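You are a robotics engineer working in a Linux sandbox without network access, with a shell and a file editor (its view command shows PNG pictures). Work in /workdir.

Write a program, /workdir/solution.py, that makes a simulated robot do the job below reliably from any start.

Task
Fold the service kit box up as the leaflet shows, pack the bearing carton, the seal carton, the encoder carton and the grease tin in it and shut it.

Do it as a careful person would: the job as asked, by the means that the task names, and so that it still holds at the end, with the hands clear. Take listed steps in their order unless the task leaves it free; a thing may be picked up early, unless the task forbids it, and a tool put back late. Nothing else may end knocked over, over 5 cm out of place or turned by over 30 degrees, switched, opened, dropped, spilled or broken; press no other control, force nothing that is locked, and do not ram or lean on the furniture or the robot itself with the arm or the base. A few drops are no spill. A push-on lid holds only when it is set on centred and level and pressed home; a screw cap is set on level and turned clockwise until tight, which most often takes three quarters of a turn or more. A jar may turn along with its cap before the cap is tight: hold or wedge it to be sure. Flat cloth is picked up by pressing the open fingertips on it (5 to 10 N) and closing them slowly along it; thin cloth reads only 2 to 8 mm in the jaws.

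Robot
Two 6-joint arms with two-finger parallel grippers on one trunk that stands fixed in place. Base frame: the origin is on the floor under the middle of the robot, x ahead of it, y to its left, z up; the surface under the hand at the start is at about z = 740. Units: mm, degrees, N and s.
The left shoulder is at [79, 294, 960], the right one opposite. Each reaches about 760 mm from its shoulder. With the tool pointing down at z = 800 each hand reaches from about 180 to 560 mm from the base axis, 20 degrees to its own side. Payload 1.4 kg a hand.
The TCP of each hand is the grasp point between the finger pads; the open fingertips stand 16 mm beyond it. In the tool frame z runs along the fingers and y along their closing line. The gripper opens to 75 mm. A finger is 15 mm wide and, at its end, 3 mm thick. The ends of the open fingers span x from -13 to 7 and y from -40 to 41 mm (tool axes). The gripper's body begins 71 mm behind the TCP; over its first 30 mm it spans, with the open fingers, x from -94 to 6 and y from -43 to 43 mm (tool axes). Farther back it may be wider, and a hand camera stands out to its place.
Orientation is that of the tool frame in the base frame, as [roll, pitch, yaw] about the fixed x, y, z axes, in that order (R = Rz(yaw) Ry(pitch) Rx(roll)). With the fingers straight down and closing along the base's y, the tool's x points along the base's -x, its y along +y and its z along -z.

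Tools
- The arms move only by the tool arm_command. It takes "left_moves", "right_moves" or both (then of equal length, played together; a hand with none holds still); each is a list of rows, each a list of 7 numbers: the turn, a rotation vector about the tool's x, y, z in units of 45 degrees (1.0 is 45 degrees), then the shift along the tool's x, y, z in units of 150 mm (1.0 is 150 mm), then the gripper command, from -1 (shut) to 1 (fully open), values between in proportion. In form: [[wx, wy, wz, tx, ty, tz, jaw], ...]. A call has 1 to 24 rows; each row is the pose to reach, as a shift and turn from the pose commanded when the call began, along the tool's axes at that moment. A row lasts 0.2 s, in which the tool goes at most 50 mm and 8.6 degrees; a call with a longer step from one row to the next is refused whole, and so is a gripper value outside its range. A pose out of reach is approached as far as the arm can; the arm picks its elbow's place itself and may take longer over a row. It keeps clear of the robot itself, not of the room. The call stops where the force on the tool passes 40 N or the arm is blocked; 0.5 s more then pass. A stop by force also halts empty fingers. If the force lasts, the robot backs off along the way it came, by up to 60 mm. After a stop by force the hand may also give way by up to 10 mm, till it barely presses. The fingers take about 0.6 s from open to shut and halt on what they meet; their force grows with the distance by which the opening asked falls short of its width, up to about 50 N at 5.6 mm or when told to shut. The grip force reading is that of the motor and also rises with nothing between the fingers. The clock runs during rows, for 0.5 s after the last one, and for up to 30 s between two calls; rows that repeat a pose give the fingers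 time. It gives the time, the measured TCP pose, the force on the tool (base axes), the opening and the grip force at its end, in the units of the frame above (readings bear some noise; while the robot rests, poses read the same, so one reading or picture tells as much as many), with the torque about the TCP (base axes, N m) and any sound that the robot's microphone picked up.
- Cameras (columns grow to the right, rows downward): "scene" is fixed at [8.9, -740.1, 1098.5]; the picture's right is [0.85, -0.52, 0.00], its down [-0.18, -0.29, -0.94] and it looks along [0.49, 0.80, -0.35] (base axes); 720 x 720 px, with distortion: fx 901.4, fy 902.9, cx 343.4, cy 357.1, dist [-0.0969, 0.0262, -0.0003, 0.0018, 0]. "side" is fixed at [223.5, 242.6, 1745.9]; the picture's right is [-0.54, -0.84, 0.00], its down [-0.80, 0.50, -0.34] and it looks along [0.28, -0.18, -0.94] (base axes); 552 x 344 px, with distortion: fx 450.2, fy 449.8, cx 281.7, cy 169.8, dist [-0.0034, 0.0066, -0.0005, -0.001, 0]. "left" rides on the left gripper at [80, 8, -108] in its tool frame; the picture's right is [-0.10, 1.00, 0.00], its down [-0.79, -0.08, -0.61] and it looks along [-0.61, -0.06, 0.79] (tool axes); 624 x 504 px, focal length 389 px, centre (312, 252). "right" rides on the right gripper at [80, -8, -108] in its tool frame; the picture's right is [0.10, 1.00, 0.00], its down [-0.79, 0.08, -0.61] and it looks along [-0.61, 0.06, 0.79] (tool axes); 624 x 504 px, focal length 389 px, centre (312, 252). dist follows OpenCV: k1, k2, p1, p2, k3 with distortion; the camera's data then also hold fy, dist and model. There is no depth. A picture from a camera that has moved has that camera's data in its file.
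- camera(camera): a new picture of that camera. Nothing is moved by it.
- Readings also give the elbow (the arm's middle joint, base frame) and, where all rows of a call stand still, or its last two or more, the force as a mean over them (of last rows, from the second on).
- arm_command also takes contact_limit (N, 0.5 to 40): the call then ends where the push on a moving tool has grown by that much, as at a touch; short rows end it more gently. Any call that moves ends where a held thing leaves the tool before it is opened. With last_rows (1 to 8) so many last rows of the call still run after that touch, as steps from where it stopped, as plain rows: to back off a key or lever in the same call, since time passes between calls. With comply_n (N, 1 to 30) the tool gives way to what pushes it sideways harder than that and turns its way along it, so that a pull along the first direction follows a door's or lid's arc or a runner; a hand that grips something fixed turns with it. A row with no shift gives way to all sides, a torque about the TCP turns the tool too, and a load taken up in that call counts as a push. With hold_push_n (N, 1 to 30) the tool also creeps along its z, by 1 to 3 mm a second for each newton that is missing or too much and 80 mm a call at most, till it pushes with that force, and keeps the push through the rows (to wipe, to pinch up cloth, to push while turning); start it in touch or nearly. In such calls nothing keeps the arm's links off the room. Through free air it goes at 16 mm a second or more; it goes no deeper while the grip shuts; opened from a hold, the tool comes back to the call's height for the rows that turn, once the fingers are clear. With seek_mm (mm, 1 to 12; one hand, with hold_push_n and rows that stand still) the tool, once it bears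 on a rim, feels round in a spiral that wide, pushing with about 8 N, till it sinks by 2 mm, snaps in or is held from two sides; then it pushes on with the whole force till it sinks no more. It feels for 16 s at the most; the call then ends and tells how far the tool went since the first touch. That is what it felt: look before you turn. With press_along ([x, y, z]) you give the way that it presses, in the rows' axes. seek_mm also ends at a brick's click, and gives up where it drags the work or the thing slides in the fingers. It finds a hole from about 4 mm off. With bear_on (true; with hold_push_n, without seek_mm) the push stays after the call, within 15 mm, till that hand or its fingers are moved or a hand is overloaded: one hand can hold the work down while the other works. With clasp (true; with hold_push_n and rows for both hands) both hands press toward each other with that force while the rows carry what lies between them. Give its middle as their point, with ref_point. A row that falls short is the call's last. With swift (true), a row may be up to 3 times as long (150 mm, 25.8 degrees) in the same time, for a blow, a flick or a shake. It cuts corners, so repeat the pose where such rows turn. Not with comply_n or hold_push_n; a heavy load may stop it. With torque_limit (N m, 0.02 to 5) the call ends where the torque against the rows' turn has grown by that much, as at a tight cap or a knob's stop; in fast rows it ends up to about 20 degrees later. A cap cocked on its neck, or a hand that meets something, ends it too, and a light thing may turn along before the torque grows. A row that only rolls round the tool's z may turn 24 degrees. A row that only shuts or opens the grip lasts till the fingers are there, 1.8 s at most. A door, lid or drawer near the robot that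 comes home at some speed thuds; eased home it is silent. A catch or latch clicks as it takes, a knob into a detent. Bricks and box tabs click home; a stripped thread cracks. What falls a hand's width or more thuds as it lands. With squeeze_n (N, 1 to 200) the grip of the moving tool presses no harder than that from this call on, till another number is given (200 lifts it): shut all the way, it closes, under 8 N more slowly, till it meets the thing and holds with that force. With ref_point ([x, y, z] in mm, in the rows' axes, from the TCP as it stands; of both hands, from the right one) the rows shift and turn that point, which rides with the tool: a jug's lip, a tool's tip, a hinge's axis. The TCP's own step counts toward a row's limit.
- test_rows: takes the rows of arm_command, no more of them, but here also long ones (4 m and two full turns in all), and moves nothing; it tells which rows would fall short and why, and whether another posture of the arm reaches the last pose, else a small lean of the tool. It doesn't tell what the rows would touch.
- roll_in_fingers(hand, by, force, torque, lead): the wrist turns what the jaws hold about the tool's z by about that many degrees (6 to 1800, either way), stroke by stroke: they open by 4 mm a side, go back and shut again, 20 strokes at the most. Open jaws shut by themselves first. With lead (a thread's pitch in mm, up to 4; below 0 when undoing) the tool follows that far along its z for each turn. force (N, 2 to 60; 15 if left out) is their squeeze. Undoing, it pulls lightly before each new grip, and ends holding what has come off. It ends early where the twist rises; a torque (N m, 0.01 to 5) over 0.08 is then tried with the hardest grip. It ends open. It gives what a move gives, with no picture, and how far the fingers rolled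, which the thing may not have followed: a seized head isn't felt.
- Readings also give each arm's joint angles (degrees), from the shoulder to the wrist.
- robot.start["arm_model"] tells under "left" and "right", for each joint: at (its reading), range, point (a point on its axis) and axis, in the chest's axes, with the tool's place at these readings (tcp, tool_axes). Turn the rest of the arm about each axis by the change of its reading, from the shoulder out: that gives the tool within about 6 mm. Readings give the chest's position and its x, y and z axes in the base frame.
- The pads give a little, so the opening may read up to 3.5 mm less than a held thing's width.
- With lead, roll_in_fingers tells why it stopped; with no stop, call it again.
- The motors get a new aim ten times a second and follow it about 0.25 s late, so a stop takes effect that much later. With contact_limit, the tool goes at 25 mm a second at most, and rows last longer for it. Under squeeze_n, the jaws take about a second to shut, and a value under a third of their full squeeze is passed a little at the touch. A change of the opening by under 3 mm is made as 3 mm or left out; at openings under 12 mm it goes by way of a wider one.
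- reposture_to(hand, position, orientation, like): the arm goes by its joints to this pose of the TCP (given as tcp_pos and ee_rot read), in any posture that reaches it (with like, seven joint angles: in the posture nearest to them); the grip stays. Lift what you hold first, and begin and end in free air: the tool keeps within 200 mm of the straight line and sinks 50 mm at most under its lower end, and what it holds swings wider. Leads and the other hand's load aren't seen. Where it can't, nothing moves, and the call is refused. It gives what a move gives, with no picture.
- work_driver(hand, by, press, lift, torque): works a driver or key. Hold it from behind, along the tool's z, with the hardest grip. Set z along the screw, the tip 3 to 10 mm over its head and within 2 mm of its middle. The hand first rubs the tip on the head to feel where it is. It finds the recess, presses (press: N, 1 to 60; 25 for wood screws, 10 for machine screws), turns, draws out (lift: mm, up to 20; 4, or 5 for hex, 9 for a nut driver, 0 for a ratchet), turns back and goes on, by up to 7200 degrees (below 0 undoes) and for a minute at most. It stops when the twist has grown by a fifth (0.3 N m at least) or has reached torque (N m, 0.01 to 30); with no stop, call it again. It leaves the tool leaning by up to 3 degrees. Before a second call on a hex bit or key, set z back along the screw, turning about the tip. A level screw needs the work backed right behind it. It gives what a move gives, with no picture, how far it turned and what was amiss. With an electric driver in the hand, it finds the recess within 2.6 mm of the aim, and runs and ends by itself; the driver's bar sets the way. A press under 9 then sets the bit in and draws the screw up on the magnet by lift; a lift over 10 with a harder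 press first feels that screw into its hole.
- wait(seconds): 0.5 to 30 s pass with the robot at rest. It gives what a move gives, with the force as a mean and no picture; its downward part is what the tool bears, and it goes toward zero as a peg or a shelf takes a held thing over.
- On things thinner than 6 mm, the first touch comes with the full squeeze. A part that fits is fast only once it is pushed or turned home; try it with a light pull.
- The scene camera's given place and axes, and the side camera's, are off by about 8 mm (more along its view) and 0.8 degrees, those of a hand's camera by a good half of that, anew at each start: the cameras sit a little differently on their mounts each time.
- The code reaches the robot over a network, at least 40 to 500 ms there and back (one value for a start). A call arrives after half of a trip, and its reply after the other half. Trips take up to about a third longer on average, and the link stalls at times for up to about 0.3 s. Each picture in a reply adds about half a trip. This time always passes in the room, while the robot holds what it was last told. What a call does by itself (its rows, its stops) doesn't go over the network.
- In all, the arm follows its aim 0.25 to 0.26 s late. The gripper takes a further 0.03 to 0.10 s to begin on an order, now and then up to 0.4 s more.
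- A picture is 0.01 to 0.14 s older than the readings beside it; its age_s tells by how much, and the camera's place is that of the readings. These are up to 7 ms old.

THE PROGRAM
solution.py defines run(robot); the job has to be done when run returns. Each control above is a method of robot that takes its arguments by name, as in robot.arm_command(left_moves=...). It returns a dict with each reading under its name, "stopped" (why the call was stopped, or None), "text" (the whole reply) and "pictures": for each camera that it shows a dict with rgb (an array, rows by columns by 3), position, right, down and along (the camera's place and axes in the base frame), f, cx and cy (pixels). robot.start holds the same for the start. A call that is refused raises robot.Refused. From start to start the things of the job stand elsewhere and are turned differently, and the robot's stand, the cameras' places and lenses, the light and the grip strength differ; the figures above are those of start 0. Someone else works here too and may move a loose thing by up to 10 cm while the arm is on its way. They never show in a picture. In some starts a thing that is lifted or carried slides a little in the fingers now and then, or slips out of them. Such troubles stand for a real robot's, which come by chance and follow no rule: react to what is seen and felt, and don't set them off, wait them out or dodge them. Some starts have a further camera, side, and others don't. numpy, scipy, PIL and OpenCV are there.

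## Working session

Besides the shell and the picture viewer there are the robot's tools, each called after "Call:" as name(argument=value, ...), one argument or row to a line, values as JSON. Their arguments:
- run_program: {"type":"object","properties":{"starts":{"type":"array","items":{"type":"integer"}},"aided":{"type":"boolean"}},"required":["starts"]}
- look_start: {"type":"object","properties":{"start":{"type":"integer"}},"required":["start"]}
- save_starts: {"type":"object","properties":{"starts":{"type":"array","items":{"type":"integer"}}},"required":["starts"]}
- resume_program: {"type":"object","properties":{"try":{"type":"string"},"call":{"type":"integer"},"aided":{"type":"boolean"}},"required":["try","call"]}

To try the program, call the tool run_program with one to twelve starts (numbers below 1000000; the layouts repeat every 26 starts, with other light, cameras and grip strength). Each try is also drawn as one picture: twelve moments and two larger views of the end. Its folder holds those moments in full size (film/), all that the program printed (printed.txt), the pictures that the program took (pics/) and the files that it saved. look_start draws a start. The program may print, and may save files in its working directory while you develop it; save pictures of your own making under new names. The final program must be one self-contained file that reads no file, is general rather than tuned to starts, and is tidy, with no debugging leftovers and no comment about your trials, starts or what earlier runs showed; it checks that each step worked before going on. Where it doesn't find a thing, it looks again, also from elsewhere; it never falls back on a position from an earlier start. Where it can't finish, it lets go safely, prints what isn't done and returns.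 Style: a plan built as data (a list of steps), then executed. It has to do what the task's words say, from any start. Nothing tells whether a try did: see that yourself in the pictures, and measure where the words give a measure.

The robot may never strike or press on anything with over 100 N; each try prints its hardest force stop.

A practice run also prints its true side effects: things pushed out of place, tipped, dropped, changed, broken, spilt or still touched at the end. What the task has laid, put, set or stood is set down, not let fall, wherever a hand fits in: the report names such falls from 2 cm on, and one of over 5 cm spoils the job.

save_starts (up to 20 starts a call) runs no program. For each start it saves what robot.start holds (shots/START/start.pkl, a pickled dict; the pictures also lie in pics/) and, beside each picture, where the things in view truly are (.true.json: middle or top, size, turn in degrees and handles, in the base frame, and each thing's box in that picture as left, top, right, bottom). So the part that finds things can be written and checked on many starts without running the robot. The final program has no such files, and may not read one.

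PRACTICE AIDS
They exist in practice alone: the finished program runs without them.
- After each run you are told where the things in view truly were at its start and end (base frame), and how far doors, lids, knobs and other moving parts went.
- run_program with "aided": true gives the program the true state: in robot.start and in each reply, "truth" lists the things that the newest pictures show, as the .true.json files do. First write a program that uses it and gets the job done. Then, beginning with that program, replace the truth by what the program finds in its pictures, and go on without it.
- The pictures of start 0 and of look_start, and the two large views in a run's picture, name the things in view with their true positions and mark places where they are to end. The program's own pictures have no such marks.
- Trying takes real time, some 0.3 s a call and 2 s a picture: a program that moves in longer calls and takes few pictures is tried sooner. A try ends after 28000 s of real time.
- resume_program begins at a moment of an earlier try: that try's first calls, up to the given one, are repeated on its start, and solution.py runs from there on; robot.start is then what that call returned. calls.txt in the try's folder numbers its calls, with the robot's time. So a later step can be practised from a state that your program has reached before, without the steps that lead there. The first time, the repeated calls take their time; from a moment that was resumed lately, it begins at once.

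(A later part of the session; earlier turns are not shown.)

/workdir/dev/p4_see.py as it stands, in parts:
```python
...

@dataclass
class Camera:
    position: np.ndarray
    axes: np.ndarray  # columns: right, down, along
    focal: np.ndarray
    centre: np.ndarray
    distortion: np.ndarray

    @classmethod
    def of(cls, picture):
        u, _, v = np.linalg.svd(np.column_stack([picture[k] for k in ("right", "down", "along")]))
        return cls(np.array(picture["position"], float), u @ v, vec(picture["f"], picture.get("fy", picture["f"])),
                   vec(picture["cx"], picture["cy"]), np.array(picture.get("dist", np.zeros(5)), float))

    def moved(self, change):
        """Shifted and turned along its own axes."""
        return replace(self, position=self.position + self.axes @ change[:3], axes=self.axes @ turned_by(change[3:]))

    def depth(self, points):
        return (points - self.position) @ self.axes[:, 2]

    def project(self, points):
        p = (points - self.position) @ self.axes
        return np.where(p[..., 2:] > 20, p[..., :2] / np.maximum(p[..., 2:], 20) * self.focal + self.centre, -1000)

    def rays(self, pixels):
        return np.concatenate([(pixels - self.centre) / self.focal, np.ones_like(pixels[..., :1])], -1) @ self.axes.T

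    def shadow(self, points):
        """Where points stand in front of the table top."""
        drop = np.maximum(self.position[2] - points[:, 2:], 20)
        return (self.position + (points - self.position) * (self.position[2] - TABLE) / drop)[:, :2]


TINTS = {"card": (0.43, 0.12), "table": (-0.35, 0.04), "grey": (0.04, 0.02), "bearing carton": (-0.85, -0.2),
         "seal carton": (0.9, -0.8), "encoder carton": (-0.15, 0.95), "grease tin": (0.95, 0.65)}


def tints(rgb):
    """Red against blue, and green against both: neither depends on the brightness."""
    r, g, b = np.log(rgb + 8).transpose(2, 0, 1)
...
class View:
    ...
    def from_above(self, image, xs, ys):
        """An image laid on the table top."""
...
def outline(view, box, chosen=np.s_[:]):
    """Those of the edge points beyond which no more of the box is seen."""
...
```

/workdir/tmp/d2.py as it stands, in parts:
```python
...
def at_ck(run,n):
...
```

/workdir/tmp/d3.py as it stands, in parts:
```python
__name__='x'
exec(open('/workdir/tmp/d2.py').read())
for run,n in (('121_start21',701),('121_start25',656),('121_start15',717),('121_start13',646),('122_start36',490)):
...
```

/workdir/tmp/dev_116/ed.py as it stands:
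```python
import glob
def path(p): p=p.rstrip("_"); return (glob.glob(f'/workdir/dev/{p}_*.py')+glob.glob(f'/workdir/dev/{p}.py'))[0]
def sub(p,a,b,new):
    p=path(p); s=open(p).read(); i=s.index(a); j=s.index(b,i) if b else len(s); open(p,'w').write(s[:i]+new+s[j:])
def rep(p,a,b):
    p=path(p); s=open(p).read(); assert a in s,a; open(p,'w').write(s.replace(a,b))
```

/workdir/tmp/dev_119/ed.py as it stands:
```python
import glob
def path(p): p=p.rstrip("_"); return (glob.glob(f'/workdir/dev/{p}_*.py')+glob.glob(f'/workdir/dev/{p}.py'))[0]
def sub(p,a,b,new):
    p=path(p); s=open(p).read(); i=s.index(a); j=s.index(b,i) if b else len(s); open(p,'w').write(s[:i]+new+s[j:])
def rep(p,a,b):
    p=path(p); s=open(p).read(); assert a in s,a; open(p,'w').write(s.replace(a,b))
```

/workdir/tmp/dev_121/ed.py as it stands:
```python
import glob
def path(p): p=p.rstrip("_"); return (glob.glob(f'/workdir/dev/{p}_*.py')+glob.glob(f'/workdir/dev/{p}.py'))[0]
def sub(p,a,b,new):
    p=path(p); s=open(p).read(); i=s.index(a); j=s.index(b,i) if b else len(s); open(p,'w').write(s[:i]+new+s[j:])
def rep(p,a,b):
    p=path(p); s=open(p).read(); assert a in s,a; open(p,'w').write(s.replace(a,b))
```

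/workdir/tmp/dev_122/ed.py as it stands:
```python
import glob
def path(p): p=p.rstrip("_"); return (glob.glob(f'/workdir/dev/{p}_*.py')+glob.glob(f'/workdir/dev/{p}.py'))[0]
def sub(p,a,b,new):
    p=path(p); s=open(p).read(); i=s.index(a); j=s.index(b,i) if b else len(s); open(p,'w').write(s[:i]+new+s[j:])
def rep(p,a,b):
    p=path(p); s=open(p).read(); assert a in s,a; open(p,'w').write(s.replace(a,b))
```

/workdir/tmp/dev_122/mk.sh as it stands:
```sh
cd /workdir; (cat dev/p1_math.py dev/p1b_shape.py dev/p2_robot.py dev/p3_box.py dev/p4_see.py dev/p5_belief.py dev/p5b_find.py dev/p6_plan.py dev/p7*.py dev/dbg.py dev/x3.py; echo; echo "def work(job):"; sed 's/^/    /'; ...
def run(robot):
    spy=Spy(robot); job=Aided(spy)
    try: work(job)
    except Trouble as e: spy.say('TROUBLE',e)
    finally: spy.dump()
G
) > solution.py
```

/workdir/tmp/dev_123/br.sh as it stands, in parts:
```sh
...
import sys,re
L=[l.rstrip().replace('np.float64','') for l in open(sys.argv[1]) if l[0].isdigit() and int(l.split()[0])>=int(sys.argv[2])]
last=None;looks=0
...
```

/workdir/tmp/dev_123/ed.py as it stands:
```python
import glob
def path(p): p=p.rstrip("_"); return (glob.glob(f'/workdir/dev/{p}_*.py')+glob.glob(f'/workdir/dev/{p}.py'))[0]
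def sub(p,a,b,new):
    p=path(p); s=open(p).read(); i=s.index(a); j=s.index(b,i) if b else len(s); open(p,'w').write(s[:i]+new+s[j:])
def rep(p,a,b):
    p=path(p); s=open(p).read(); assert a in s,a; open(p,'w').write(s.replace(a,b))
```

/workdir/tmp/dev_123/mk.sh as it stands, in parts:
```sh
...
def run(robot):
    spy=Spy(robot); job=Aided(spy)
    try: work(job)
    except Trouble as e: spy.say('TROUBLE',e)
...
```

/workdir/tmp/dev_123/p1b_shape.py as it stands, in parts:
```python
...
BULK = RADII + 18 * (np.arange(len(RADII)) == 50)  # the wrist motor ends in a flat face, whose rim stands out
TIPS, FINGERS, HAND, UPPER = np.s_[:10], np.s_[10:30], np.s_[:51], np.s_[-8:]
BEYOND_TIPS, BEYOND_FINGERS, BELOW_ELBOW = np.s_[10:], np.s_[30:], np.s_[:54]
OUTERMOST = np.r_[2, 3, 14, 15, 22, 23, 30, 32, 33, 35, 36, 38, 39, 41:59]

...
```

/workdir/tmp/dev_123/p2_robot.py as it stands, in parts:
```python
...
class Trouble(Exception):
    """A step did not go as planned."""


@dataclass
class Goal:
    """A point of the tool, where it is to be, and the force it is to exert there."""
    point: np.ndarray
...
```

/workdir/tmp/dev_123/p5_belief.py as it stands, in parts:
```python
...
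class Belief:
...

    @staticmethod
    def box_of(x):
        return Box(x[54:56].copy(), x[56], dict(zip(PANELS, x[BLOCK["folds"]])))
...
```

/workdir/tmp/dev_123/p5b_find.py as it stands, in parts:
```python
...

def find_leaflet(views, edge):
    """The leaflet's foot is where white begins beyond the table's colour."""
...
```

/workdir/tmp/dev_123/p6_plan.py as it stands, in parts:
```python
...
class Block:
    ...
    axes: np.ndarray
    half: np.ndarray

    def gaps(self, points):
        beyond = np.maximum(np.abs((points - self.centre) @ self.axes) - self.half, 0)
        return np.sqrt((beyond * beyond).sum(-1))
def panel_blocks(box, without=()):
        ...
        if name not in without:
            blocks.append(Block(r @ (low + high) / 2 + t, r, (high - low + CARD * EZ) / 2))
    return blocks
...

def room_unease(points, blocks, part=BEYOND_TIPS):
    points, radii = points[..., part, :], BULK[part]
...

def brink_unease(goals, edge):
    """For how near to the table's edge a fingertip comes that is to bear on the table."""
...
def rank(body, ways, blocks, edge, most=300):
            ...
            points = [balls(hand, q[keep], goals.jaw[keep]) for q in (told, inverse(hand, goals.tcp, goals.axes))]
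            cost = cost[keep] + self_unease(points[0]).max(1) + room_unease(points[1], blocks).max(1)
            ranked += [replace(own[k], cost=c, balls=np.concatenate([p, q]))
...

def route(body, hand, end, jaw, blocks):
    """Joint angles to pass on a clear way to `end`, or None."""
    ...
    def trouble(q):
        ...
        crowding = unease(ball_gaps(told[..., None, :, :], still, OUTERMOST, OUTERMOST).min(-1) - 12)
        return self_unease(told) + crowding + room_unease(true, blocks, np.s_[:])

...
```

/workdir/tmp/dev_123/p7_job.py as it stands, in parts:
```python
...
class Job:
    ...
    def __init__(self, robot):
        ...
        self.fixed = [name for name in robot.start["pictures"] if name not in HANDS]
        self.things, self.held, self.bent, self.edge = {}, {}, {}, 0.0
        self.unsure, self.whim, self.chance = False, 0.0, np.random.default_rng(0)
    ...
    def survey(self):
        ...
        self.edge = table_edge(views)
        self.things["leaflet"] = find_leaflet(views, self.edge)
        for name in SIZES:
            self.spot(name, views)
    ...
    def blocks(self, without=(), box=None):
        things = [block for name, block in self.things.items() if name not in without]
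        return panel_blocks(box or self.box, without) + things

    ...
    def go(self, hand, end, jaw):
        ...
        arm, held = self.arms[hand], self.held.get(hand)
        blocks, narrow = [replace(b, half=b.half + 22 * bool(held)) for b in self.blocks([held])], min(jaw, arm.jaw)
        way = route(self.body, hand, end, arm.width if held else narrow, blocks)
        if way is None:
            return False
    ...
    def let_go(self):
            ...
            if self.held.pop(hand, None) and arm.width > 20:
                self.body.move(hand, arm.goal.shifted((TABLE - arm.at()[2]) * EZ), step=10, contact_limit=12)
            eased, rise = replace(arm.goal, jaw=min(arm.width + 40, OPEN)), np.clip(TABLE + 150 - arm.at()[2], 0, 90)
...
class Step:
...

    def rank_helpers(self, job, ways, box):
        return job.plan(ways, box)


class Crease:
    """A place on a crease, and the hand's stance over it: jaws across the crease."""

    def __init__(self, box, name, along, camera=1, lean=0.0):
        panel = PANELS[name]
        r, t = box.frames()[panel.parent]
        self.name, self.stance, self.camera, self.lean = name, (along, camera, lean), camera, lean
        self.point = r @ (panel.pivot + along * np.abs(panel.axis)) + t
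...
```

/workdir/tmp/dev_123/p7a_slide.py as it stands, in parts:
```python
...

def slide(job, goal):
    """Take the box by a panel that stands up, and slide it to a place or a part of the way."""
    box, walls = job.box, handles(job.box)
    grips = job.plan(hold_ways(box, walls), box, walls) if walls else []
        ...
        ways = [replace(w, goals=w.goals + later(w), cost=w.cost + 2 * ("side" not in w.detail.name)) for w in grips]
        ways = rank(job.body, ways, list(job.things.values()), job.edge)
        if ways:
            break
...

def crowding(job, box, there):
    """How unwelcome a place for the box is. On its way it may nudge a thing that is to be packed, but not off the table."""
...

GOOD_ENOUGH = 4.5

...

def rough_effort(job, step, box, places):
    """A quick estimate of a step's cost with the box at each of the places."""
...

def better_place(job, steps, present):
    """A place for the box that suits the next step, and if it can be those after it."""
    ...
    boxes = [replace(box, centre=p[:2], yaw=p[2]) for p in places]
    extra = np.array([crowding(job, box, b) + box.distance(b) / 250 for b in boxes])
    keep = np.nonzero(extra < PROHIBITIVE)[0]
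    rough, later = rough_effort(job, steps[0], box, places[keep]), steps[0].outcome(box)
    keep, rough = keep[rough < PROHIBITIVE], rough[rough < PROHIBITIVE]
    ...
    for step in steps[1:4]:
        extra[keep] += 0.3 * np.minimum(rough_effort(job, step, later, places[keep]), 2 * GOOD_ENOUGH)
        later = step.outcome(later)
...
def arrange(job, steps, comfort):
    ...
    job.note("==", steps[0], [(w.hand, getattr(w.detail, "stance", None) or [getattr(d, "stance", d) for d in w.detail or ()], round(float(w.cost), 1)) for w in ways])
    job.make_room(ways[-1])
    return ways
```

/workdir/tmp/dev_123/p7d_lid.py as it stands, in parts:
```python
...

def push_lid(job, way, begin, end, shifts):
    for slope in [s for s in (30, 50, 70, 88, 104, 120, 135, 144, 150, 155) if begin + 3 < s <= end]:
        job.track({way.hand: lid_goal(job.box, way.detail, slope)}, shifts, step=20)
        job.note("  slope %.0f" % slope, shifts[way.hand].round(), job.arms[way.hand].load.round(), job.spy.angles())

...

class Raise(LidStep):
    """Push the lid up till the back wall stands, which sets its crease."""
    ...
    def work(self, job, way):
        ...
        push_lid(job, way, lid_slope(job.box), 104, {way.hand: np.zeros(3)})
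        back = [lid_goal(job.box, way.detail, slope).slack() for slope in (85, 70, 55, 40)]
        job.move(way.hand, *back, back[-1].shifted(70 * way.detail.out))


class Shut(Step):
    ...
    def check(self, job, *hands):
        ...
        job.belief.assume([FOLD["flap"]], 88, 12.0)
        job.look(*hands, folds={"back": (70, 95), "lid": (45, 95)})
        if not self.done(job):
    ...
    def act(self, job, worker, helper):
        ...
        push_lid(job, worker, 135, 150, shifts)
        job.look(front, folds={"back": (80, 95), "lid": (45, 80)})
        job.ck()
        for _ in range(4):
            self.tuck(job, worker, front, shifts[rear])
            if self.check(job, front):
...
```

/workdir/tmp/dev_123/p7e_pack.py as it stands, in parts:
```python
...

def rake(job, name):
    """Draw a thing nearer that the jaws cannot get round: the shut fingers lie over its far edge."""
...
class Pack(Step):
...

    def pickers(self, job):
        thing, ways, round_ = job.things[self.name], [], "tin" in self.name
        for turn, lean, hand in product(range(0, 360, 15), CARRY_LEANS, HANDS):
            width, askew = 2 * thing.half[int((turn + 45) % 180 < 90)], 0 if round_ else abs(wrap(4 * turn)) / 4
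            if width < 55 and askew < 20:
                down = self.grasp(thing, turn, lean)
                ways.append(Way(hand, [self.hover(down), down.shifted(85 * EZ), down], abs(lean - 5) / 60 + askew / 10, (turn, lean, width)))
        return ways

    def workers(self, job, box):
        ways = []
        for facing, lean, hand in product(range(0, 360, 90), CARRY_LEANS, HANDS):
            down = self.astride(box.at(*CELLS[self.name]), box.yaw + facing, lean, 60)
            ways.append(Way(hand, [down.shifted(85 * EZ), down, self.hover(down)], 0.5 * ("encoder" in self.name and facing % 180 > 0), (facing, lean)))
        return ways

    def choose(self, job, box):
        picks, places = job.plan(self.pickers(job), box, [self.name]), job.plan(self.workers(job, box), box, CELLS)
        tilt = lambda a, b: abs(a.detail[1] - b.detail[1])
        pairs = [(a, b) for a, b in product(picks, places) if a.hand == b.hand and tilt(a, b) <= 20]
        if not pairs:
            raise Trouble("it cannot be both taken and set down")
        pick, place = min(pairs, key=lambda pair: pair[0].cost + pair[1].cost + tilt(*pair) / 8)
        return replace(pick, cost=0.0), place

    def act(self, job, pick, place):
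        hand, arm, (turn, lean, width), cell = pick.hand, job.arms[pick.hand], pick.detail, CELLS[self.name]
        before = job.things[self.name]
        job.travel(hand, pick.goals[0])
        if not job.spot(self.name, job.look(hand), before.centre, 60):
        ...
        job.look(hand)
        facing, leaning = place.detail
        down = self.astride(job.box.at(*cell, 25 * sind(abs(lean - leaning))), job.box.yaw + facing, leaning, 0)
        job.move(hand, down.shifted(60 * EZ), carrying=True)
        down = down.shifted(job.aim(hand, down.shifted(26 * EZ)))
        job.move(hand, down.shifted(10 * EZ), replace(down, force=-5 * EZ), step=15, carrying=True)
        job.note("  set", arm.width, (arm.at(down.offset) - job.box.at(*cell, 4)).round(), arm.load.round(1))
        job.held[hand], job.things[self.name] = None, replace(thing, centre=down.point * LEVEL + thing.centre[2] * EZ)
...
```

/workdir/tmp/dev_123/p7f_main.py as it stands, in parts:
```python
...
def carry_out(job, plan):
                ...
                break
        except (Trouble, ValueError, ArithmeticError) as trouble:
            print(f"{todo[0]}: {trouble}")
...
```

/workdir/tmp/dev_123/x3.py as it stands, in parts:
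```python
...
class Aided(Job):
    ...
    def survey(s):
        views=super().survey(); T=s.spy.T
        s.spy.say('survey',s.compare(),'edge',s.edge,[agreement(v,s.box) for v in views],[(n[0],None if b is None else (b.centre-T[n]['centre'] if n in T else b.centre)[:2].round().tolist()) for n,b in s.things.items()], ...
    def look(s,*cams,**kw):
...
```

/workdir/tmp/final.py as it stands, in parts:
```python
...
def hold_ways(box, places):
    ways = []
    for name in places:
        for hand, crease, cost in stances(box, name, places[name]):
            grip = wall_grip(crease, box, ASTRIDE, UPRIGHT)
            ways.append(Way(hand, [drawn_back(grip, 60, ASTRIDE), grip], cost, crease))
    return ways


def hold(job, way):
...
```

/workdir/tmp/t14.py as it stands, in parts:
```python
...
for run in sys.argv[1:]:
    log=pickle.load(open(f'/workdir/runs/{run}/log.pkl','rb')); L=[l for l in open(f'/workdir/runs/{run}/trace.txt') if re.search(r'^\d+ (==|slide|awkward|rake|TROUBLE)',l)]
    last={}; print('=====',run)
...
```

```bash
cd /workdir; cat > tmp/e2.py <<'E'
from ed import *
# --- fingertips and loose things
rep('p1b','''TIPS, FINGERS, HAND, UPPER = np.s_[:10], np.s_[10:30], np.s_[:51], np.s_[-8:]
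BEYOND_TIPS, BEYOND_FINGERS, BELOW_ELBOW = np.s_[10:], np.s_[30:], np.s_[:54]
''','''IS_TIP = np.arange(len(RADII)) < 2 * len(TIP_BALLS)
HAND, BELOW_ELBOW, UPPER = np.s_[:51], np.s_[:54], np.s_[-8:]
''')
rep('p6','''    half: np.ndarray

    def gaps''','''    half: np.ndarray
    loose: bool = True

    def gaps''')
rep('p6','(high - low + CARD * EZ) / 2))','(high - low + CARD * EZ) / 2, loose=False))')
sub('p6','def room_unease','def brink_unease','''def room_unease(points, blocks, leave):
    """The fingertips may come nearer to the table and the box by `leave`. It is below 0 where they hold a thing."""
    gaps = points[..., 2] - TABLE + leave * IS_TIP
    for block in blocks:
        gaps = np.minimum(gaps, block.gaps(points) + (min(leave, 0) if block.loose else leave) * IS_TIP)
    return unease((gaps - BULK).min(-1) - 2, 5.0)


''')
rep('p6','room_unease(points[1], blocks).max(1)','room_unease(points[1], blocks, 100).max(1)')
rep('p6','def route(body, hand, end, jaw, blocks):','def route(body, hand, end, jaw, blocks, leave):')
rep('p6','room_unease(true, blocks, np.s_[:])','room_unease(true, blocks, leave)')
rep('p7','''        blocks, narrow = [replace(b, half=b.half + 22 * bool(held)) for b in self.blocks([held])], min(jaw, arm.jaw)
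        way = route(self.body, hand, end, arm.width if held else narrow, blocks)
''','''        narrow = min(jaw, arm.jaw)
        way = route(self.body, hand, end, arm.width if held else narrow, self.blocks([held]), -28 * bool(held))
''')
rep('p7','''self.body.move(hand, arm.goal.shifted((TABLE - arm.at()[2]) * EZ), step=10, contact_limit=12)''',
 '''self.body.move(hand, arm.goal.shifted((TABLE - arm.at()[2]) * EZ, force=-4 * EZ), step=10)''')
rep('p7','''self.things, self.held, self.bent, self.edge = {}, {}, {}, 0.0''','''self.things, self.held, self.bent, self.edge, self.bare = {}, {}, {}, 0.0, []''')
rep('p7','''        self.things["leaflet"] = find_leaflet(views, self.edge)
''','''        self.things["leaflet"], self.bare = find_leaflet(views, self.edge), bare_spots(views, self.edge)
''')
rep('p5b','''def find_leaflet''','''def bare_spots(views, edge):
    """Places on either side of the blank round which nothing but the table is seen."""
    xs, ys = np.arange(edge, 680, 5), np.arange(-680.0, 681, 5)
    table = np.max([view.from_above(view.kinds["table"], xs, ys) for view in views], 0)
    share = cv2.blur(table, (21, 21), borderType=cv2.BORDER_CONSTANT)
    spots = product(range(14, len(xs), 8), range(0, len(ys), 8))
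    return [vec(xs[i], ys[j], TABLE) for i, j in spots if share[i, j] > 0.97 and abs(ys[j]) > 200]


def find_leaflet''')
# --- rough effort as a method
sub('p7a','def rough_effort','def better_place','')
rep('p7','''    def rank_helpers(self, job, ways, box):
        return job.plan(ways, box)
''','''    def rank_helpers(self, job, ways, box):
        return job.plan(ways, box)

    def rough_effort(self, job, box, places):
        """A quick estimate of its cost with the box at each of the places."""
        workers, helpers = self.workers(job, box), self.helpers(job, box)
        costs = [strain_elsewhere(job.arms[h], workers, box, places, job.edge) for h in HANDS]
        if helpers:
            costs = [c + strain_elsewhere(job.arms[other(h)], helpers, box, places, job.edge) for c, h in zip(costs, HANDS)]
        return np.minimum(*costs)
''')
rep('p7a','rough_effort(job, steps[0], box, places[keep])','steps[0].rough_effort(job, box, places[keep])')
rep('p7a','rough_effort(job, step, later, places[keep])','step.rough_effort(job, later, places[keep])')
# --- parking
sub('p7a','def crowding','GOOD_ENOUGH = ','''def crowding(job, box, there, movable):
    """How unwelcome a place for the box is. What lies in its way has to be put aside first."""
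    outlines = swept(box, there)
    cost = PROHIBITIVE * (overhangs(there, job.edge) or outlines[-1, :, 0].min() < 175)
    return cost + sum(3 if name in movable else PROHIBITIVE for name in in_the_way(job, outlines))


''')
rep('p7a','''def slide(job, goal):
    """Take the box by a panel that stands up, and slide it to a place or a part of the way."""
''','''def swept(box, there):
    """The box's outline at places along its way."""
    own = (box.outline() - box.at(0, 0)) @ box.axes
    return np.array([own @ b.axes.T + b.at(0, 0) for b in (box.toward(there, share) for share in np.linspace(0, 1, 9))])


def in_the_way(job, outlines):
    """The things that the outlines come too near to. One that is near already may stay if they draw away from it."""
    gaps = {name: thing.gaps(outlines).min(1) for name, thing in job.things.items() if not job.packed(name)}
    return [name for name, gap in gaps.items() if gap[1:].min() < np.clip(gap[0] - 1, 0.5, 15 if name in SIZES else 25)]


def slide(job, goal):
    """Put aside what lies in the way, take the box by a panel that stands up, and slide it to a place or a part of the way."""
    outlines = swept(job.box, goal)
    for name in in_the_way(job, outlines):
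        Park(name, outlines=outlines).run(job)
''')
rep('p7a','''    extra = np.array([crowding(job, box, b) + box.distance(b) / 250 for b in boxes])
''','''    movable = [name for name in SIZES if name in job.things and Carry(name).in_reach(job)]
    extra = np.array([crowding(job, box, b, movable) + box.distance(b) / 250 for b in boxes])
''')
rep('p7a','''    job.make_room(ways[-1])
''','''    for way in ways:
        if way.hand == ways[-1].hand:
            job.make_room(way)
''')
sub('p7e','def rake(','    @staticmethod\n    def astride','''class Rake(Step):
    """Draw a thing nearer that the jaws cannot get round: the shut fingers lie over its far edge."""
    comfort = 7.0

    def touched(self):
        return [self.name]

    def outcome(self, box):
        return box

    def rough_effort(self, job, box, places):
        return np.maximum(450 - np.linalg.norm(places[:, :2] - job.things[self.name].centre[:2], axis=1), 0) / 100

    def workers(self, job, box):
        thing, ways = job.things[self.name], []
        for hand, lean, spin, beyond in product(HANDS, range(40, 69, 3), (0, -45, 45, -75, 75), (4, 9, 14)):
            toward = heading(ARM_BASE[hand] - thing.centre)
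            inward = rot(EZ, toward) @ EX
            behind = Goal(thing.centre + 3 * EZ - (thing.half[0] + beyond) * inward, tool_axes(toward, lean) @ rot(EZ, spin), 0)
            drawn = behind.shifted(100 * inward, force=-2 * EZ)
            ways.append(Way(hand, [behind.shifted(30 * EZ), behind, drawn, drawn.slack().shifted(50 * EZ)], lean / 15 - beyond / 10))
        return ways

    def act(self, job, way):
        above, behind, drawn, lifted = way.goals
        job.travel(way.hand, above)
        shift = job.aim(way.hand, above)
        job.move(way.hand, behind.shifted(shift, force=drawn.force), drawn.shifted(shift), step=10)
        job.note("raked", job.arms[way.hand].at(), job.arms[way.hand].load)
        job.move(way.hand, lifted)
        job.rest(way.hand)


class Carry(Step):
    """Pick up a carton or the tin, and set it down. The working ways are those of setting it down."""

''')
sub('p7e','    def pickers(','    def act(self, job, pick, place)','''    def pickers(self, job):
        """A hand would rather not reach across to the other one's side."""
        thing, ways, round_ = job.things[self.name], [], "tin" in self.name
        for turn, lean, hand in product(range(0, 360, 15), CARRY_LEANS, HANDS):
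            width, askew = 2 * thing.half[int((turn + 45) % 180 < 90)], 0 if round_ else abs(wrap(4 * turn)) / 4
            if width < 55 and askew < 20:
                down, across = self.grasp(thing, turn, lean), max(-np.sign(ARM_BASE[hand][1]) * thing.centre[1] - 150, 0)
                cost = abs(lean - 5) / 60 + askew / 10 + across / 50
                ways.append(Way(hand, [self.hover(down), down.shifted(85 * EZ), down], cost, (turn, lean, width)))
        return ways

    def in_reach(self, job):
        return any(way.cost < 5 for way in rank(job.body, self.pickers(job), job.blocks([self.name]), job.edge))

    def placer(self, box, hand, cost, *stance):
        down = self.setting(box, *stance)
        return Way(hand, [down.shifted(85 * EZ), down, self.hover(down)], cost, stance)

    def choose(self, job, box):
        """Of the picking's cost only that part counts which another place for the box might save."""
        picks, places = job.plan(self.pickers(job), box, [self.name]), job.plan(self.workers(job, box), box, self.touched())
        tilt = lambda a, b: abs(a.detail[1] - b.detail[1])
        pairs = [(a, b) for a, b in product(picks, places) if a.hand == b.hand and tilt(a, b) <= 20]
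        if not pairs:
            raise Trouble("it cannot be both taken and set down")
        pick, place = min(pairs, key=lambda pair: pair[0].cost + pair[1].cost + tilt(*pair) / 8)
        return replace(pick, cost=pick.cost - picks[0].cost), place

''')
rep('p7e','''        hand, arm, (turn, lean, width), cell = pick.hand, job.arms[pick.hand], pick.detail, CELLS[self.name]
        before = job.things[self.name]
''','''        hand, arm, (turn, lean, width), before = pick.hand, job.arms[pick.hand], pick.detail, job.things[self.name]
''')
rep('p7e','''        facing, leaning = place.detail
        down = self.astride(job.box.at(*cell, 25 * sind(abs(lean - leaning))), job.box.yaw + facing, leaning, 0)
''','''        down = self.setting(job.box, *place.detail).shifted(25 * sind(abs(lean - place.detail[1])) * EZ, jaw=0)
''')
rep('p7e','(arm.at(down.offset) - job.box.at(*cell, 4)).round()','(arm.at(down.offset) - self.setting(job.box, *place.detail).point).round()')
open(path('p7e'),'a').write('''

@dataclass
class Park(Carry):
    """Put a thing aside on the table, clear of the outlines through which the box is to slide."""
    outlines: np.ndarray = None

    def done(self, job):
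        return self.name not in in_the_way(job, self.outlines)

    def touched(self):
        return [self.name]

    def setting(self, box, facing, lean, spot):
        return self.astride(spot, facing, lean, 60)

    def workers(self, job, box):
        """The farther from the box the better, within an easy reach."""
        ways, others = [], [thing for name, thing in job.things.items() if name != self.name]
        for hand in HANDS:
            spots = []
            for spot in job.bare:
                room, reach = np.linalg.norm(self.outlines - spot, axis=-1).min(), np.linalg.norm((spot - ARM_BASE[hand]) * LEVEL)
                if room > 65 and min(thing.gaps(spot) for thing in others) > 65:
                    spots.append((max(220 - room, 0) / 80 + max(reach - 450, 0) / 50 + max(job.edge + 120 - spot[0], 0) / 60, spot))
            for (cost, spot), facing, lean in product(sorted(spots, key=lambda s: s[0])[:8], range(0, 360, 90), CARRY_LEANS):
                ways.append(self.placer(box, hand, cost, facing, lean, spot))
        return ways

    def run(self, job):
        job.find(self.name)
        pick, place = self.choose(job, job.box)
        job.note("== park", self.name, pick.hand, job.things[self.name].centre.round(), place.detail, "%.1f %.1f" % (pick.cost, place.cost))
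        job.make_room(pick)
        job.make_room(place)
        self.act(job, pick, place)
        if not self.done(job):
            raise Trouble(f"the {self.name} is still in the way")


class Pack(Carry):
    """Put a thing down in its corner of the box."""

    def done(self, job):
        """It lies in the box, clear of where the wings and the flap will come."""
        if not job.packed(self.name):
            return False
        thing = job.things[self.name]
        points = corners((-1, 1), (-1, 1), [0]) * thing.half * (0.8 if "tin" in self.name else 1) @ thing.axes.T + thing.centre
        return bool((np.abs((points - job.box.at(0, 4)) @ job.box.axes)[:, :2] < (83, 72)).all())

    def touched(self):
        return CELLS

    def creases(self):
        return {}

    def progress(self, job):
        return 0.0

    def spoilt(self, job):
        return not self.done(job)

    def outcome(self, box):
        return box

    def prepare(self, job):
        job.find(self.name)
        for _ in range(3):
            if min(np.linalg.norm((job.things[self.name].centre - base) * LEVEL) for base in ARM_BASE.values()) < 620 or self.in_reach(job):
                break
            rake = Rake(self.name)
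            rake.act(job, *arrange(job, [rake], rake.comfort))
            job.find(self.name)

    def setting(self, box, facing, lean):
        return self.astride(box.at(*CELLS[self.name]), box.yaw + facing, lean, 60)

    def workers(self, job, box):
        stances = product(HANDS, range(0, 360, 90), CARRY_LEANS)
        return [self.placer(box, hand, 0.5 * ("encoder" in self.name and facing % 180 > 0), facing, lean) for hand, facing, lean in stances]
''')
# --- the lid
rep('p7d','''        job.track({way.hand: lid_goal(job.box, way.detail, slope)}, shifts, step=20)
''','''        goal = lid_goal(job.box, way.detail, slope)
        job.track({way.hand: goal}, shifts, step=5 if goal.jaw > job.arms[way.hand].jaw else 20)
''')
rep('p7d','''def push_lid(job, way, begin, end, shifts):
''','''def push_lid(job, way, begin, end, shifts):
    """It goes slowly while the jaws open, since they lag behind the arm."""
''')
rep('p7d','''        back = [lid_goal(job.box, way.detail, slope).slack() for slope in (85, 70, 55, 40)]
        job.move(way.hand, *back, back[-1].shifted(70 * way.detail.out))
''','''        leave_lid(job, way, 104)
''')
rep('p7d','''class Raise(LidStep):''','''def leave_lid(job, way, begin):
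    """Go back with the lid as it springs open."""
    back = [lid_goal(job.box, way.detail, slope).slack() for slope in (120, 104, 85, 70, 55, 40) if slope < begin]
    job.move(way.hand, *back, back[-1].shifted(70 * way.detail.out))


class Raise(LidStep):''')
rep('p7d','''        job.look(front, folds={"back": (80, 95), "lid": (45, 80)})
        job.ck()
        for _ in range(4):
''','''        job.look(front, folds={"back": (80, 95), "lid": (25, 80)})
        job.ck()
        for _ in range(4):
            if lid_slope(job.box) < 141:
                leave_lid(job, worker, 135)
                raise Trouble("the lid did not come down far enough")
''')
rep('p7d','folds={"back": (70, 95), "lid": (45, 95)}','folds={"back": (70, 95), "lid": (35, 95)}')
rep('p7f','except (Trouble, ValueError, ArithmeticError) as trouble','except FAULTS as trouble')
rep('p2','''    """A step did not go as planned."""

''','''    """A step did not go as planned."""


FAULTS = (Trouble, ValueError, ArithmeticError, IndexError, cv2.error)

''')
E
cd dev; PYTHONPATH=. python3 ../tmp/e2.py; cd ..; grep -n "BEYOND_TIPS\|room_unease\|rough_effort\|crowding(" dev/p*.py | cut -c1-150; bash dev/mk.sh < tmp/full.txt; python3 -c "import solution"; cat dev/dry.py | head -40
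```

```text
dev/p6_plan.py:54:def room_unease(points, blocks, leave):
dev/p6_plan.py:93:            cost = cost[keep] + self_unease(points[0]).max(1) + room_unease(points[1], blocks, 100).max(1)
dev/p6_plan.py:139:        return self_unease(told) + crowding + room_unease(true, blocks, leave)
dev/p7_job.py:291:    def rough_effort(self, job, box, places):
dev/p7a_slide.py:61:def crowding(job, box, there, movable):
dev/p7a_slide.py:88:    extra = np.array([crowding(job, box, b, movable) + box.distance(b) / 250 for b in boxes])
dev/p7a_slide.py:90:    rough, later = steps[0].rough_effort(job, box, places[keep]), steps[0].outcome(box)
dev/p7a_slide.py:95:        extra[keep] += 0.3 * np.minimum(step.rough_effort(job, later, places[keep]), 2 * GOOD_ENOUGH)
dev/p7e_pack.py:20:    def rough_effort(self, job, box, places):
exec(open('/workdir/dev/replay.py').read())
ROOMS=pickle.load(open('/workdir/tmp/rooms.pkl','rb'))
class Still:
    Refused=ValueError
    def __init__(s,i): s.start=util.load(i)
def dry(i):
    job=Job(Still(i)); job.note=lambda *a:None; job.ck=lambda:None
    c,y=util.box_truth(i); job.belief.x[54:57]=c[0],c[1],np.degrees(y)
    job.edge,extra=ROOMS[i]; job.things.update({k:Block(*v) for k,v in extra.items()})
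    T=util.truth(i)
    for n in SIZES:
        t=T[n]; job.things[n]=Block(vec(*t.get('centre',t.get('middle'))),rot(EZ,t['yaw']),SIZES[n]/2)
    return job
def setbox(job,b):
    job.belief.x[54:57]=(*b.centre,b.yaw)
    for n,a in b.angles.items(): job.belief.x[FOLD[n]]=a
```

```bash
cd /workdir; cat > tmp/e2.py <<'E'
from ed import *
rep('p7','''        things = [block for name, block in self.things.items() if name not in without]
''','''        things = [replace(block, loose=not self.packed(name)) for name, block in self.things.items() if name not in without]
''')
rep('p7a','''        ways = rank(job.body, ways, list(job.things.values()), job.edge)
''','''        ways = rank(job.body, ways, [block for block in job.blocks() if block.loose], job.edge)
''')
E
cd dev; PYTHONPATH=. python3 ../tmp/e2.py; cd ..; cat > tmp/d4.py <<'E'
__name__='x'
exec(open('/workdir/tmp/d2.py').read())
import re
def step_of(j,name):
    global effort
    keep=effort; effort=lambda *a:(0,None); plan=make_plan(j); effort=keep
    k=[str(s) for s in plan].index(name); return plan[k:]
def show(run,n,name):
    j=at_ck(run,n); j.bare=[vec(x,y,TABLE) for x in np.arange(j.edge+70,680,40) for y in range(-520,561,40) if abs(y)>200]
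    t=time.time(); steps=step_of(j,name) if isinstance(name,str) else [name]; c=effort(j,steps[0],j.box)[0]
    print(run,n,steps[0],'box',j.box.centre,'%.0f'%j.box.yaw,'edge',j.edge,{k[0]:v.centre[:2].round().tolist() for k,v in j.things.items()},'cost %.1f'%c)
    if c<=steps[0].comfort: return
    b=better_place(j,steps,c)
    if b is None: print('   NO PLACE'); return
    o=swept(j.box,b); names=in_the_way(j,o); print('   ->',b.centre,b.yaw,'%.1f'%effort(j,steps[0],b)[0],names,'%.0fs'%(time.time()-t),flush=True)
    for nm in names:
        try: p,q=Park(nm,outlines=o).choose(j,j.box); print('      park',nm,p.hand,p.detail,q.detail,'%.1f %.1f'%(p.cost,q.cost)); j.things[nm]=replace(j.things[nm],centre=q.detail[2]+9*EZ)
        except Trouble as e: print('      PARK FAILS',nm,e)
if sys.argv[1]=='a':
    show('123_start77',595,'pinch wing+'); show('123_start69',918,'pack grease tin'); show('123_start60',959,Rake('grease tin')); show('123_start62',890,Rake('bearing carton'));show('122_start40',925,Rake('seal carton'))
else:
  for a in sys.argv[2:]:
    run,n=a.split('@'); n=int(n); l=[l for l in open(f'/workdir/runs/{run}/trace.txt') if 'awkward' in l and int(l.split()[0])<=n][-1]; m=re.match(r'\d+ awkward (.*?) [\d.]+ to',l)
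    show(run,n,m[1]); print('   was',l.strip())
E
(python3 tmp/d4.py a; python3 tmp/d4.py b 122_start36@490 123_start67@118 123_start67@494 123_start67@508 123_start60@232 ) > tmp/a.txt 2>&1 & python3 tmp/d4.py b 123_start62@351 122_start47@233 122_start47@427 122_start47@491 122_start30@377 122_start30@520 121_start13@84 121_start13@375 123_start74@377 > tmp/b.txt 2>&1; wait; cat tmp/a.txt tmp/b.txt | sed 's/np.float64//g;s/array//g' | cut -c1-230
```

```text
123_start77 595 pinch wing+ box [354.3  41.7] 2 edge 282.0 {'l': [775.0, -36.0], 'e': [583.0, 349.0], 'g': [443.0, 449.0], 's': [595.0, -322.0], 'b': [369.0, -452.0]} cost 4.1
   -> [530. 120.] 45.0 1.7 [] 9s
123_start69 918 pack grease tin box [ 467.8 -117. ] 14 edge 196.0 {'l': [716.0, -91.0], 'e': [423.0, -95.0], 'g': [262.0, 299.0], 's': [508.0, -134.0], 'b': [432.0, -155.0]} cost 7.1
   -> [405.  40.] 15.0 1.9 [] 3s
123_start60 959 rake grease tin box [459.3 -41.8] 1 edge 244.0 {'l': [805.0, 38.0], 'e': [417.0, -11.0], 'g': [659.0, 34.0], 's': [495.0, -67.0], 'b': [415.0, -75.0]} cost 20.0
   NO PLACE
123_start62 890 rake bearing carton box [495.4  77.3] 166 edge 248.0 {'l': [815.0, 173.0], 'e': [571.0, 426.0], 'g': [451.0, 401.0], 's': [252.0, -295.0], 'b': [671.0, -143.0]} cost 20.0
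   -> [405. 160.] 165.0 1.6 [] 4s
122_start40 925 rake seal carton box [507.4 -84.1] 29 edge 302.0 {'l': [800.0, 131.0], 'e': [485.0, 428.0], 'g': [503.0, 295.0], 's': [764.0, -229.0], 'b': [488.0, -135.0]} cost 5.6
122_start36 490 pinch wing- box [408.6 155.3] 180 edge 248.0 {'l': [810.0, 178.0], 'e': [562.0, 445.0], 'g': [443.0, 415.0], 's': [280.0, -172.0], 'b': [671.0, -140.0]} cost 20.0
   -> [505.  40.] 135.0 1.1 ['seal carton'] 9s
      park seal carton right (180, 0, (46.0)) (90, 0, ([ 398., -480.,  740.])) 0.0 0.0
   was 490 awkward pinch wing- 20.0 to [ 330. -160.] 195.0
123_start67 118 pinch side- box [491.7  42.9] -1 edge 342.0 {'l': [880.0, 114.0], 'e': [393.0, 361.0], 'g': [511.0, 475.0], 's': [449.0, -419.0], 'b': [543.0, -228.0]} cost 20.0
   -> [455. 160.] 45.0 1.6 ['encoder carton'] 10s
      park encoder carton left (180, 30, (46.0)) (180, 30, ([452., 560., 740.])) 0.0 1.6
   was 118 awkward pinch side- 20.0 to [ 455. -120.] 45.0
123_start67 494 twist back ear+ box [432.4 -81.1] -14 edge 342.0 {'l': [880.0, 114.0], 'e': [391.0, 361.0], 'g': [518.0, 463.0], 's': [450.0, -418.0], 'b': [589.0, -288.0]} cost 20.0
   -> [430.  80.] 15.0 3.2 ['encoder carton'] 9s
      park encoder carton left (180, 15, (46.0)) (180, 15, ([452., 560., 740.])) 0.1 1.2
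   was 494 awkward twist back ear+ 20.0 to [430.  80.] -15.0
123_start67 508 twist back ear+ box [432.4 -81.1] -14 edge 342.0 {'l': [880.0, 114.0], 'e': [391.0, 361.0], 'g': [518.0, 463.0], 's': [450.0, -418.0], 'b': [589.0, -288.0]} cost 20.0
   -> [430.  80.] 15.0 3.2 ['encoder carton'] 9s
      park encoder carton left (180, 15, (46.0)) (180, 15, ([452., 560., 740.])) 0.1 1.2
   was 508 awkward twist back ear+ 6.9 to [430.  80.] 15.0
123_start60 232 pinch side+ box [465.   45.5] 45 edge 244.0 {'l': [805.0, 38.0], 'e': [415.0, 327.0], 'g': [619.0, 135.0], 's': [379.0, -417.0], 'b': [463.0, -323.0]} cost 5.4
   -> [ 330. -120.] 0.0 3.2 [] 9s
   was 232 awkward pinch side+ 5.4 to [380. -40.] -45.0
123_start62 351 twist back ear- box [405.1 157.2] 180 edge 248.0 {'l': [815.0, 173.0], 'e': [571.0, 437.0], 'g': [449.0, 401.0], 's': [282.0, -177.0], 'b': [671.0, -144.0]} cost 20.0
   -> [355.  40.] 180.0 4.3 ['seal carton'] 13s
      park seal carton right (180, 0, (46.0)) (90, 0, ([ 398., -520.,  740.])) 0.0 0.0
   was 351 awkward twist back ear- 20.0 to [405.   0.] 180.0
122_start47 233 pinch side+ box [ 458.4 -150. ] 46 edge 342.0 {'l': [874.0, -82.0], 'e': [703.0, 338.0], 'g': [409.0, 250.0], 's': [424.0, -439.0], 'b': [500.0, -483.0]} cost 20.0
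   -> [ 430. -160.] -45.0 2.8 [] 7s
   was 233 awkward pinch side+ 20.0 to [455.  80.] 45.0
122_start47 427 twist front ear+ box [445.   60.7] 45 edge 342.0 {'l': [874.0, -82.0], 'e': [703.0, 338.0], 'g': [409.0, 250.0], 's': [424.0, -439.0], 'b': [500.0, -483.0]} cost 20.0
   -> [ 430. -120.] -15.0 2.6 ['grease tin'] 9s
      park grease tin left (120, 15, (46.0)) (180, 15, ([452., 520., 740.])) 0.1 0.4
   was 427 awkward twist front ear+ 20.0 to [ 430. -120.] -15.0
122_start47 491 twist back ear+ box [ 456.6 -117.1] 14 edge 342.0 {'l': [874.0, -82.0], 'e': [703.0, 338.0], 'g': [409.0, 250.0], 's': [424.0, -439.0], 'b': [500.0, -483.0]} cost 20.0
   -> [430. 120.] 15.0 3.5 ['grease tin'] 9s
      park grease tin left (105, 15, (46.0)) (180, 15, ([452., 560., 740.])) 0.1 1.6
   was 491 awkward twist back ear+ 20.0 to [430. 120.] 15.0
122_start30 377 twist back ear- box [382.2 160.2] 194 edge 244.0 {'l': [800.0, 57.0], 'e': [421.0, 417.0], 'g': [555.0, 480.0], 's': [607.0, -262.0], 'b': [397.0, -267.0]} cost 5.5
   -> [355. -40.] 180.0 3.5 ['bearing carton'] 12s
      park bearing carton right (180, 0, (44.0)) (90, 0, ([ 394., -520.,  740.])) 0.0 0.6
   was 377 awkward twist back ear- 5.5 to [355. -40.] 180.0
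122_start30 520 pinch wing- box [358.1 -36.3] 181 edge 244.0 {'l': [800.0, 57.0], 'e': [421.0, 417.0], 'g': [555.0, 480.0], 's': [607.0, -262.0], 'b': [397.0, -267.0]} cost 6.0
   -> [480. -80.] 150.0 3.6 [] 9s
   was 520 awkward pinch wing- 5.0 to [ 505. -120.] 135.0
121_start13 84 pinch top box [517.   43.4] 23 edge 288.0 {'l': [824.0, 133.0], 'e': [448.0, 495.0], 'g': [359.0, 417.0], 's': [715.0, -271.0], 'b': [577.0, -233.0]} cost 20.0
   -> [405. -80.] -30.0 1.5 [] 8s
   was 84 awkward pinch top 20.0 to [ 355. -160.] -15.0
121_start13 375 twist back ear+ box [410.2  79.4] -15 edge 288.0 {'l': [824.0, 133.0], 'e': [448.0, 495.0], 'g': [359.0, 417.0], 's': [715.0, -271.0], 'b': [577.0, -233.0]} cost 6.6
   -> [380.  40.] 15.0 4.3 ['grease tin'] 10s
      park grease tin left (120, 0, (46.0)) (270, 0, ([358., 560., 740.])) 0.0 1.7
   was 375 awkward twist back ear+ 6.6 to [380.  80.] 0.0
123_start74 377 twist back ear+ box [405.9 -40.4] 14 edge 190.0 {'l': [758.0, -41.0], 'e': [241.0, 343.0], 'g': [384.0, 327.0], 's': [359.0, -395.0], 'b': [468.0, -359.0]} cost 4.8
   -> [405.  40.] 0.0 3.3 ['grease tin'] 12s
      park grease tin left (255, 0, (46.0)) (270, 0, ([340., 560., 740.])) 0.0 0.4
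   was 377 awkward twist back ear+ 4.8 to [355.   0.] 0.0
```

```bash
cd /workdir; cat > tmp/d5.py <<'E'
__name__='x'
exec(open('/workdir/tmp/d2.py').read())
j=at_ck('123_start60',959); p=Pack('grease tin')
for bl in (j.blocks(['grease tin']),[j.things['leaflet']],[]):
    print([(w.hand,w.detail[:2],round(w.cost,1)) for w in rank(j.body,p.pickers(j),bl,j.edge)[:3]])
b=better_place(j,[p],20); print(b and (b.centre,b.yaw,effort(j,p,b)[0]))
j=at_ck('123_start69',918); p=Pack('grease tin'); print([(w.hand,w.detail[:2],round(w.cost,1)) for w in p.choose(j,j.box)])
E
python3 tmp/d5.py
```

```text
[]
[('left', (165, 48), np.float64(2.1)), ('left', (180, 48), np.float64(2.3))]
[('left', (150, 48), np.float64(1.0)), ('left', (165, 48), np.float64(1.1)), ('left', (135, 48), np.float64(1.5))]
(array([480.,   0.]), np.float64(0.0), np.float64(1.6063967859315025))
[('right', (255, 40), np.float64(4.7)), ('right', (270, 30), np.float64(2.5))]
```

```bash
cd /workdir; cat > tmp/e2.py <<'E'
from ed import *
rep('p7e','''    def in_reach(self, job):
        return any(way.cost < 5 for way in rank(job.body, self.pickers(job), job.blocks([self.name]), job.edge))
''','''    def in_reach(self, job, without=()):
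        return any(way.cost < 5 for way in rank(job.body, self.pickers(job), job.blocks([self.name, *without]), job.edge))
''')
rep('p7e','''            if min(np.linalg.norm((job.things[self.name].centre - base) * LEVEL) for base in ARM_BASE.values()) < 620 or self.in_reach(job):
''','''            near = min(np.linalg.norm((job.things[self.name].centre - base) * LEVEL) for base in ARM_BASE.values()) < 620
            if near or self.in_reach(job, PANELS):
''')
rep('x3',"'edge',s.edge,","'edge',s.edge,'bare',len(s.bare),")
E
cd dev; PYTHONPATH=. python3 ../tmp/e2.py; cd ..; cat > tmp/t23.py <<'E'
exec(open('/workdir/dev/replay.py').read())
for run in ('121_start15','121_start21','123_start62'):
    R=Replay(run); j=R.job(); j.note=lambda *a:None; j.survey(); b=np.array(j.bare); print(run,len(b),b.min(0),b.max(0),j.edge)
E
python3 tmp/t23.py; bash dev/mk.sh < tmp/full.txt; python3 -c "import solution"; python3 dev/final.py tmp/final.py
```

```text
121_start15 57 [ 416. -600.  740.] [616. 560. 740.] 346.0
121_start21 62 [ 412. -600.  740.] [612. 480. 740.] 342.0
123_start62 97 [ 318. -480.  740.] [598. 600. 740.] 248.0
undefined []
2666 lines; longest [143, 145, 149, 149, 156] over 150: 1
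```

```bash
cd /workdir; cat > tmp/e2.py <<'E'
from ed import *
sub('p7a','def crowding','GOOD_ENOUGH = ','''def parking(job, name, hand, outlines):
    """What it costs a hand to put a thing aside on each bare spot: the farther from the outlines the better, within an easy reach."""
    room = np.linalg.norm(outlines.reshape(-1, 1, 3)[::3] - job.bare, axis=-1).min(0)
    beside = np.min([thing.gaps(job.bare) for key, thing in job.things.items() if key != name], 0)
    reach = np.linalg.norm((job.bare - ARM_BASE[hand]) * LEVEL, axis=1)
    cost = np.maximum(220 - room, 0) / 80 + np.maximum(reach - 450, 0) / 50 + np.maximum(job.edge + 120 - job.bare[:, 0], 0) / 60
    return cost + PROHIBITIVE * (np.minimum(room, beside) < 65)


def crowding(job, box, there, takers):
    """How unwelcome a place for the box is. What lies in its way has to be put aside first, by one of the hands that can take it."""
    outlines = swept(box, there)
    if overhangs(there, job.edge) or outlines[-1, :, 0].min() < 175:
        return PROHIBITIVE
    aside = lambda name: [parking(job, name, hand, outlines).min(initial=PROHIBITIVE) for hand in takers.get(name, ())]
    return sum(2 + min(aside(name), default=PROHIBITIVE) for name in in_the_way(job, outlines))


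''')
rep('p7a','''    movable = [name for name in SIZES if name in job.things and Carry(name).in_reach(job)]
''','''    takers = {name: Carry(name).takers(job) for name in SIZES if name in job.things}
''')
rep('p7a','crowding(job, box, b, movable)','crowding(job, box, b, takers)')
sub('p7e','    def in_reach','    def placer','''    def takers(self, job, without=()):
        """The hands that can pick it up."""
        return {way.hand for way in rank(job.body, self.pickers(job), job.blocks([self.name, *without]), job.edge) if way.cost < 5}

''')
rep('p7e','self.in_reach(job, PANELS)','self.takers(job, PANELS)')
sub('p7e','''        """The farther from the box the better''','    def run(self, job)','''        ways = []
        for hand in HANDS:
            costs = parking(job, self.name, hand, self.outlines)
            for k, facing, lean in product(np.argsort(costs)[:8], range(0, 360, 90), CARRY_LEANS):
                ways.append(self.placer(box, hand, costs[k], facing, lean, job.bare[k]))
        return ways

''')
rep('p5b','''    return [vec(xs[i], ys[j], TABLE) for i, j in spots if share[i, j] > 0.97 and abs(ys[j]) > 200]''',
'''    return np.reshape([(xs[i], ys[j], TABLE) for i, j in spots if share[i, j] > 0.97 and abs(ys[j]) > 200], (-1, 3))''')
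rep('p7','''self.things, self.held, self.bent, self.edge, self.bare = {}, {}, {}, 0.0, []''','''self.things, self.held, self.bent, self.edge, self.bare = {}, {}, {}, 0.0, np.zeros((0, 3))''')
E
cd dev; PYTHONPATH=. python3 ../tmp/e2.py; cd ..; sed -i 's/j.bare=\[vec(x,y,TABLE) for x in np.arange(j.edge+70,680,40) for y in range(-520,561,40) if abs(y)>200\]/j.bare=np.array([vec(x,y,TABLE) for x in np.arange(j.edge+70,680,40) for y in range(-520,481,40) if abs(y)>200])/' tmp/d4.py
python3 tmp/d4.py b 122_start36@490 123_start67@118 123_start67@494 > tmp/a.txt 2>&1 & python3 tmp/d4.py b 122_start47@427 122_start47@491 121_start13@375 > tmp/b.txt 2>&1; wait; cat tmp/a.txt tmp/b.txt | sed 's/np.float64//g;s/array//g' | cut -c1-130; bash dev/mk.sh < tmp/full.txt; python3 -c "import solution"; python3 dev/final.py tmp/final.py; awk 'length>150' tmp/final.py
```

```text
122_start36 490 pinch wing- box [408.6 155.3] 180 edge 248.0 {'l': [810.0, 178.0], 'e': [562.0, 445.0], 'g': [443.0, 415.0], 's': 
   -> [505.  40.] 135.0 1.1 ['seal carton'] 19s
      park seal carton right (180, 0, (46.0)) (90, 0, ([ 398., -480.,  740.])) 0.0 0.0
   was 490 awkward pinch wing- 20.0 to [ 330. -160.] 195.0
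123_start67 118 pinch side- box [491.7  42.9] -1 edge 342.0 {'l': [880.0, 114.0], 'e': [393.0, 361.0], 'g': [511.0, 475.0], 's': [
   -> [455. 120.] 45.0 1.9 ['encoder carton'] 10s
      park encoder carton left (180, 30, (46.0)) (180, 30, ([412., 480., 740.])) 0.0 2.5
   was 118 awkward pinch side- 20.0 to [ 455. -120.] 45.0
123_start67 494 twist back ear+ box [432.4 -81.1] -14 edge 342.0 {'l': [880.0, 114.0], 'e': [391.0, 361.0], 'g': [518.0, 463.0], '
   -> [430.  80.] 15.0 3.2 ['encoder carton'] 7s
      park encoder carton left (180, 0, (46.0)) (270, 0, ([412., 480., 740.])) 0.0 2.5
   was 494 awkward twist back ear+ 20.0 to [430.  80.] -15.0
122_start47 427 twist front ear+ box [445.   60.7] 45 edge 342.0 {'l': [874.0, -82.0], 'e': [703.0, 338.0], 'g': [409.0, 250.0], '
   -> [ 430. -120.] -15.0 2.6 ['grease tin'] 10s
      park grease tin left (120, 0, (46.0)) (270, 0, ([452., 480., 740.])) 0.0 0.8
   was 427 awkward twist front ear+ 20.0 to [ 430. -120.] -15.0
122_start47 491 twist back ear+ box [ 456.6 -117.1] 14 edge 342.0 {'l': [874.0, -82.0], 'e': [703.0, 338.0], 'g': [409.0, 250.0], 
   -> [430.  40.] 15.0 3.9 ['grease tin'] 9s
      park grease tin left (255, 0, (46.0)) (270, 0, ([452., 480., 740.])) 0.0 1.2
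   was 491 awkward twist back ear+ 20.0 to [430. 120.] 15.0
121_start13 375 twist back ear+ box [410.2  79.4] -15 edge 288.0 {'l': [824.0, 133.0], 'e': [448.0, 495.0], 'g': [359.0, 417.0], '
   -> [380.  40.] 15.0 4.3 ['grease tin'] 12s
      park grease tin left (255, 30, (46.0)) (180, 30, ([558., 480., 740.])) 0.3 3.2
   was 375 awkward twist back ear+ 6.6 to [380.  80.] 0.0
undefined []
2673 lines; longest [143, 145, 149, 149, 156] over 150: 1
        job.move(hand, replace(both, jaw=0, offset=crease.inner_tip(length + self.foothold(0) + 1), force=both.force - 2 * crease.out), hold=2, squeeze_n=5)
```

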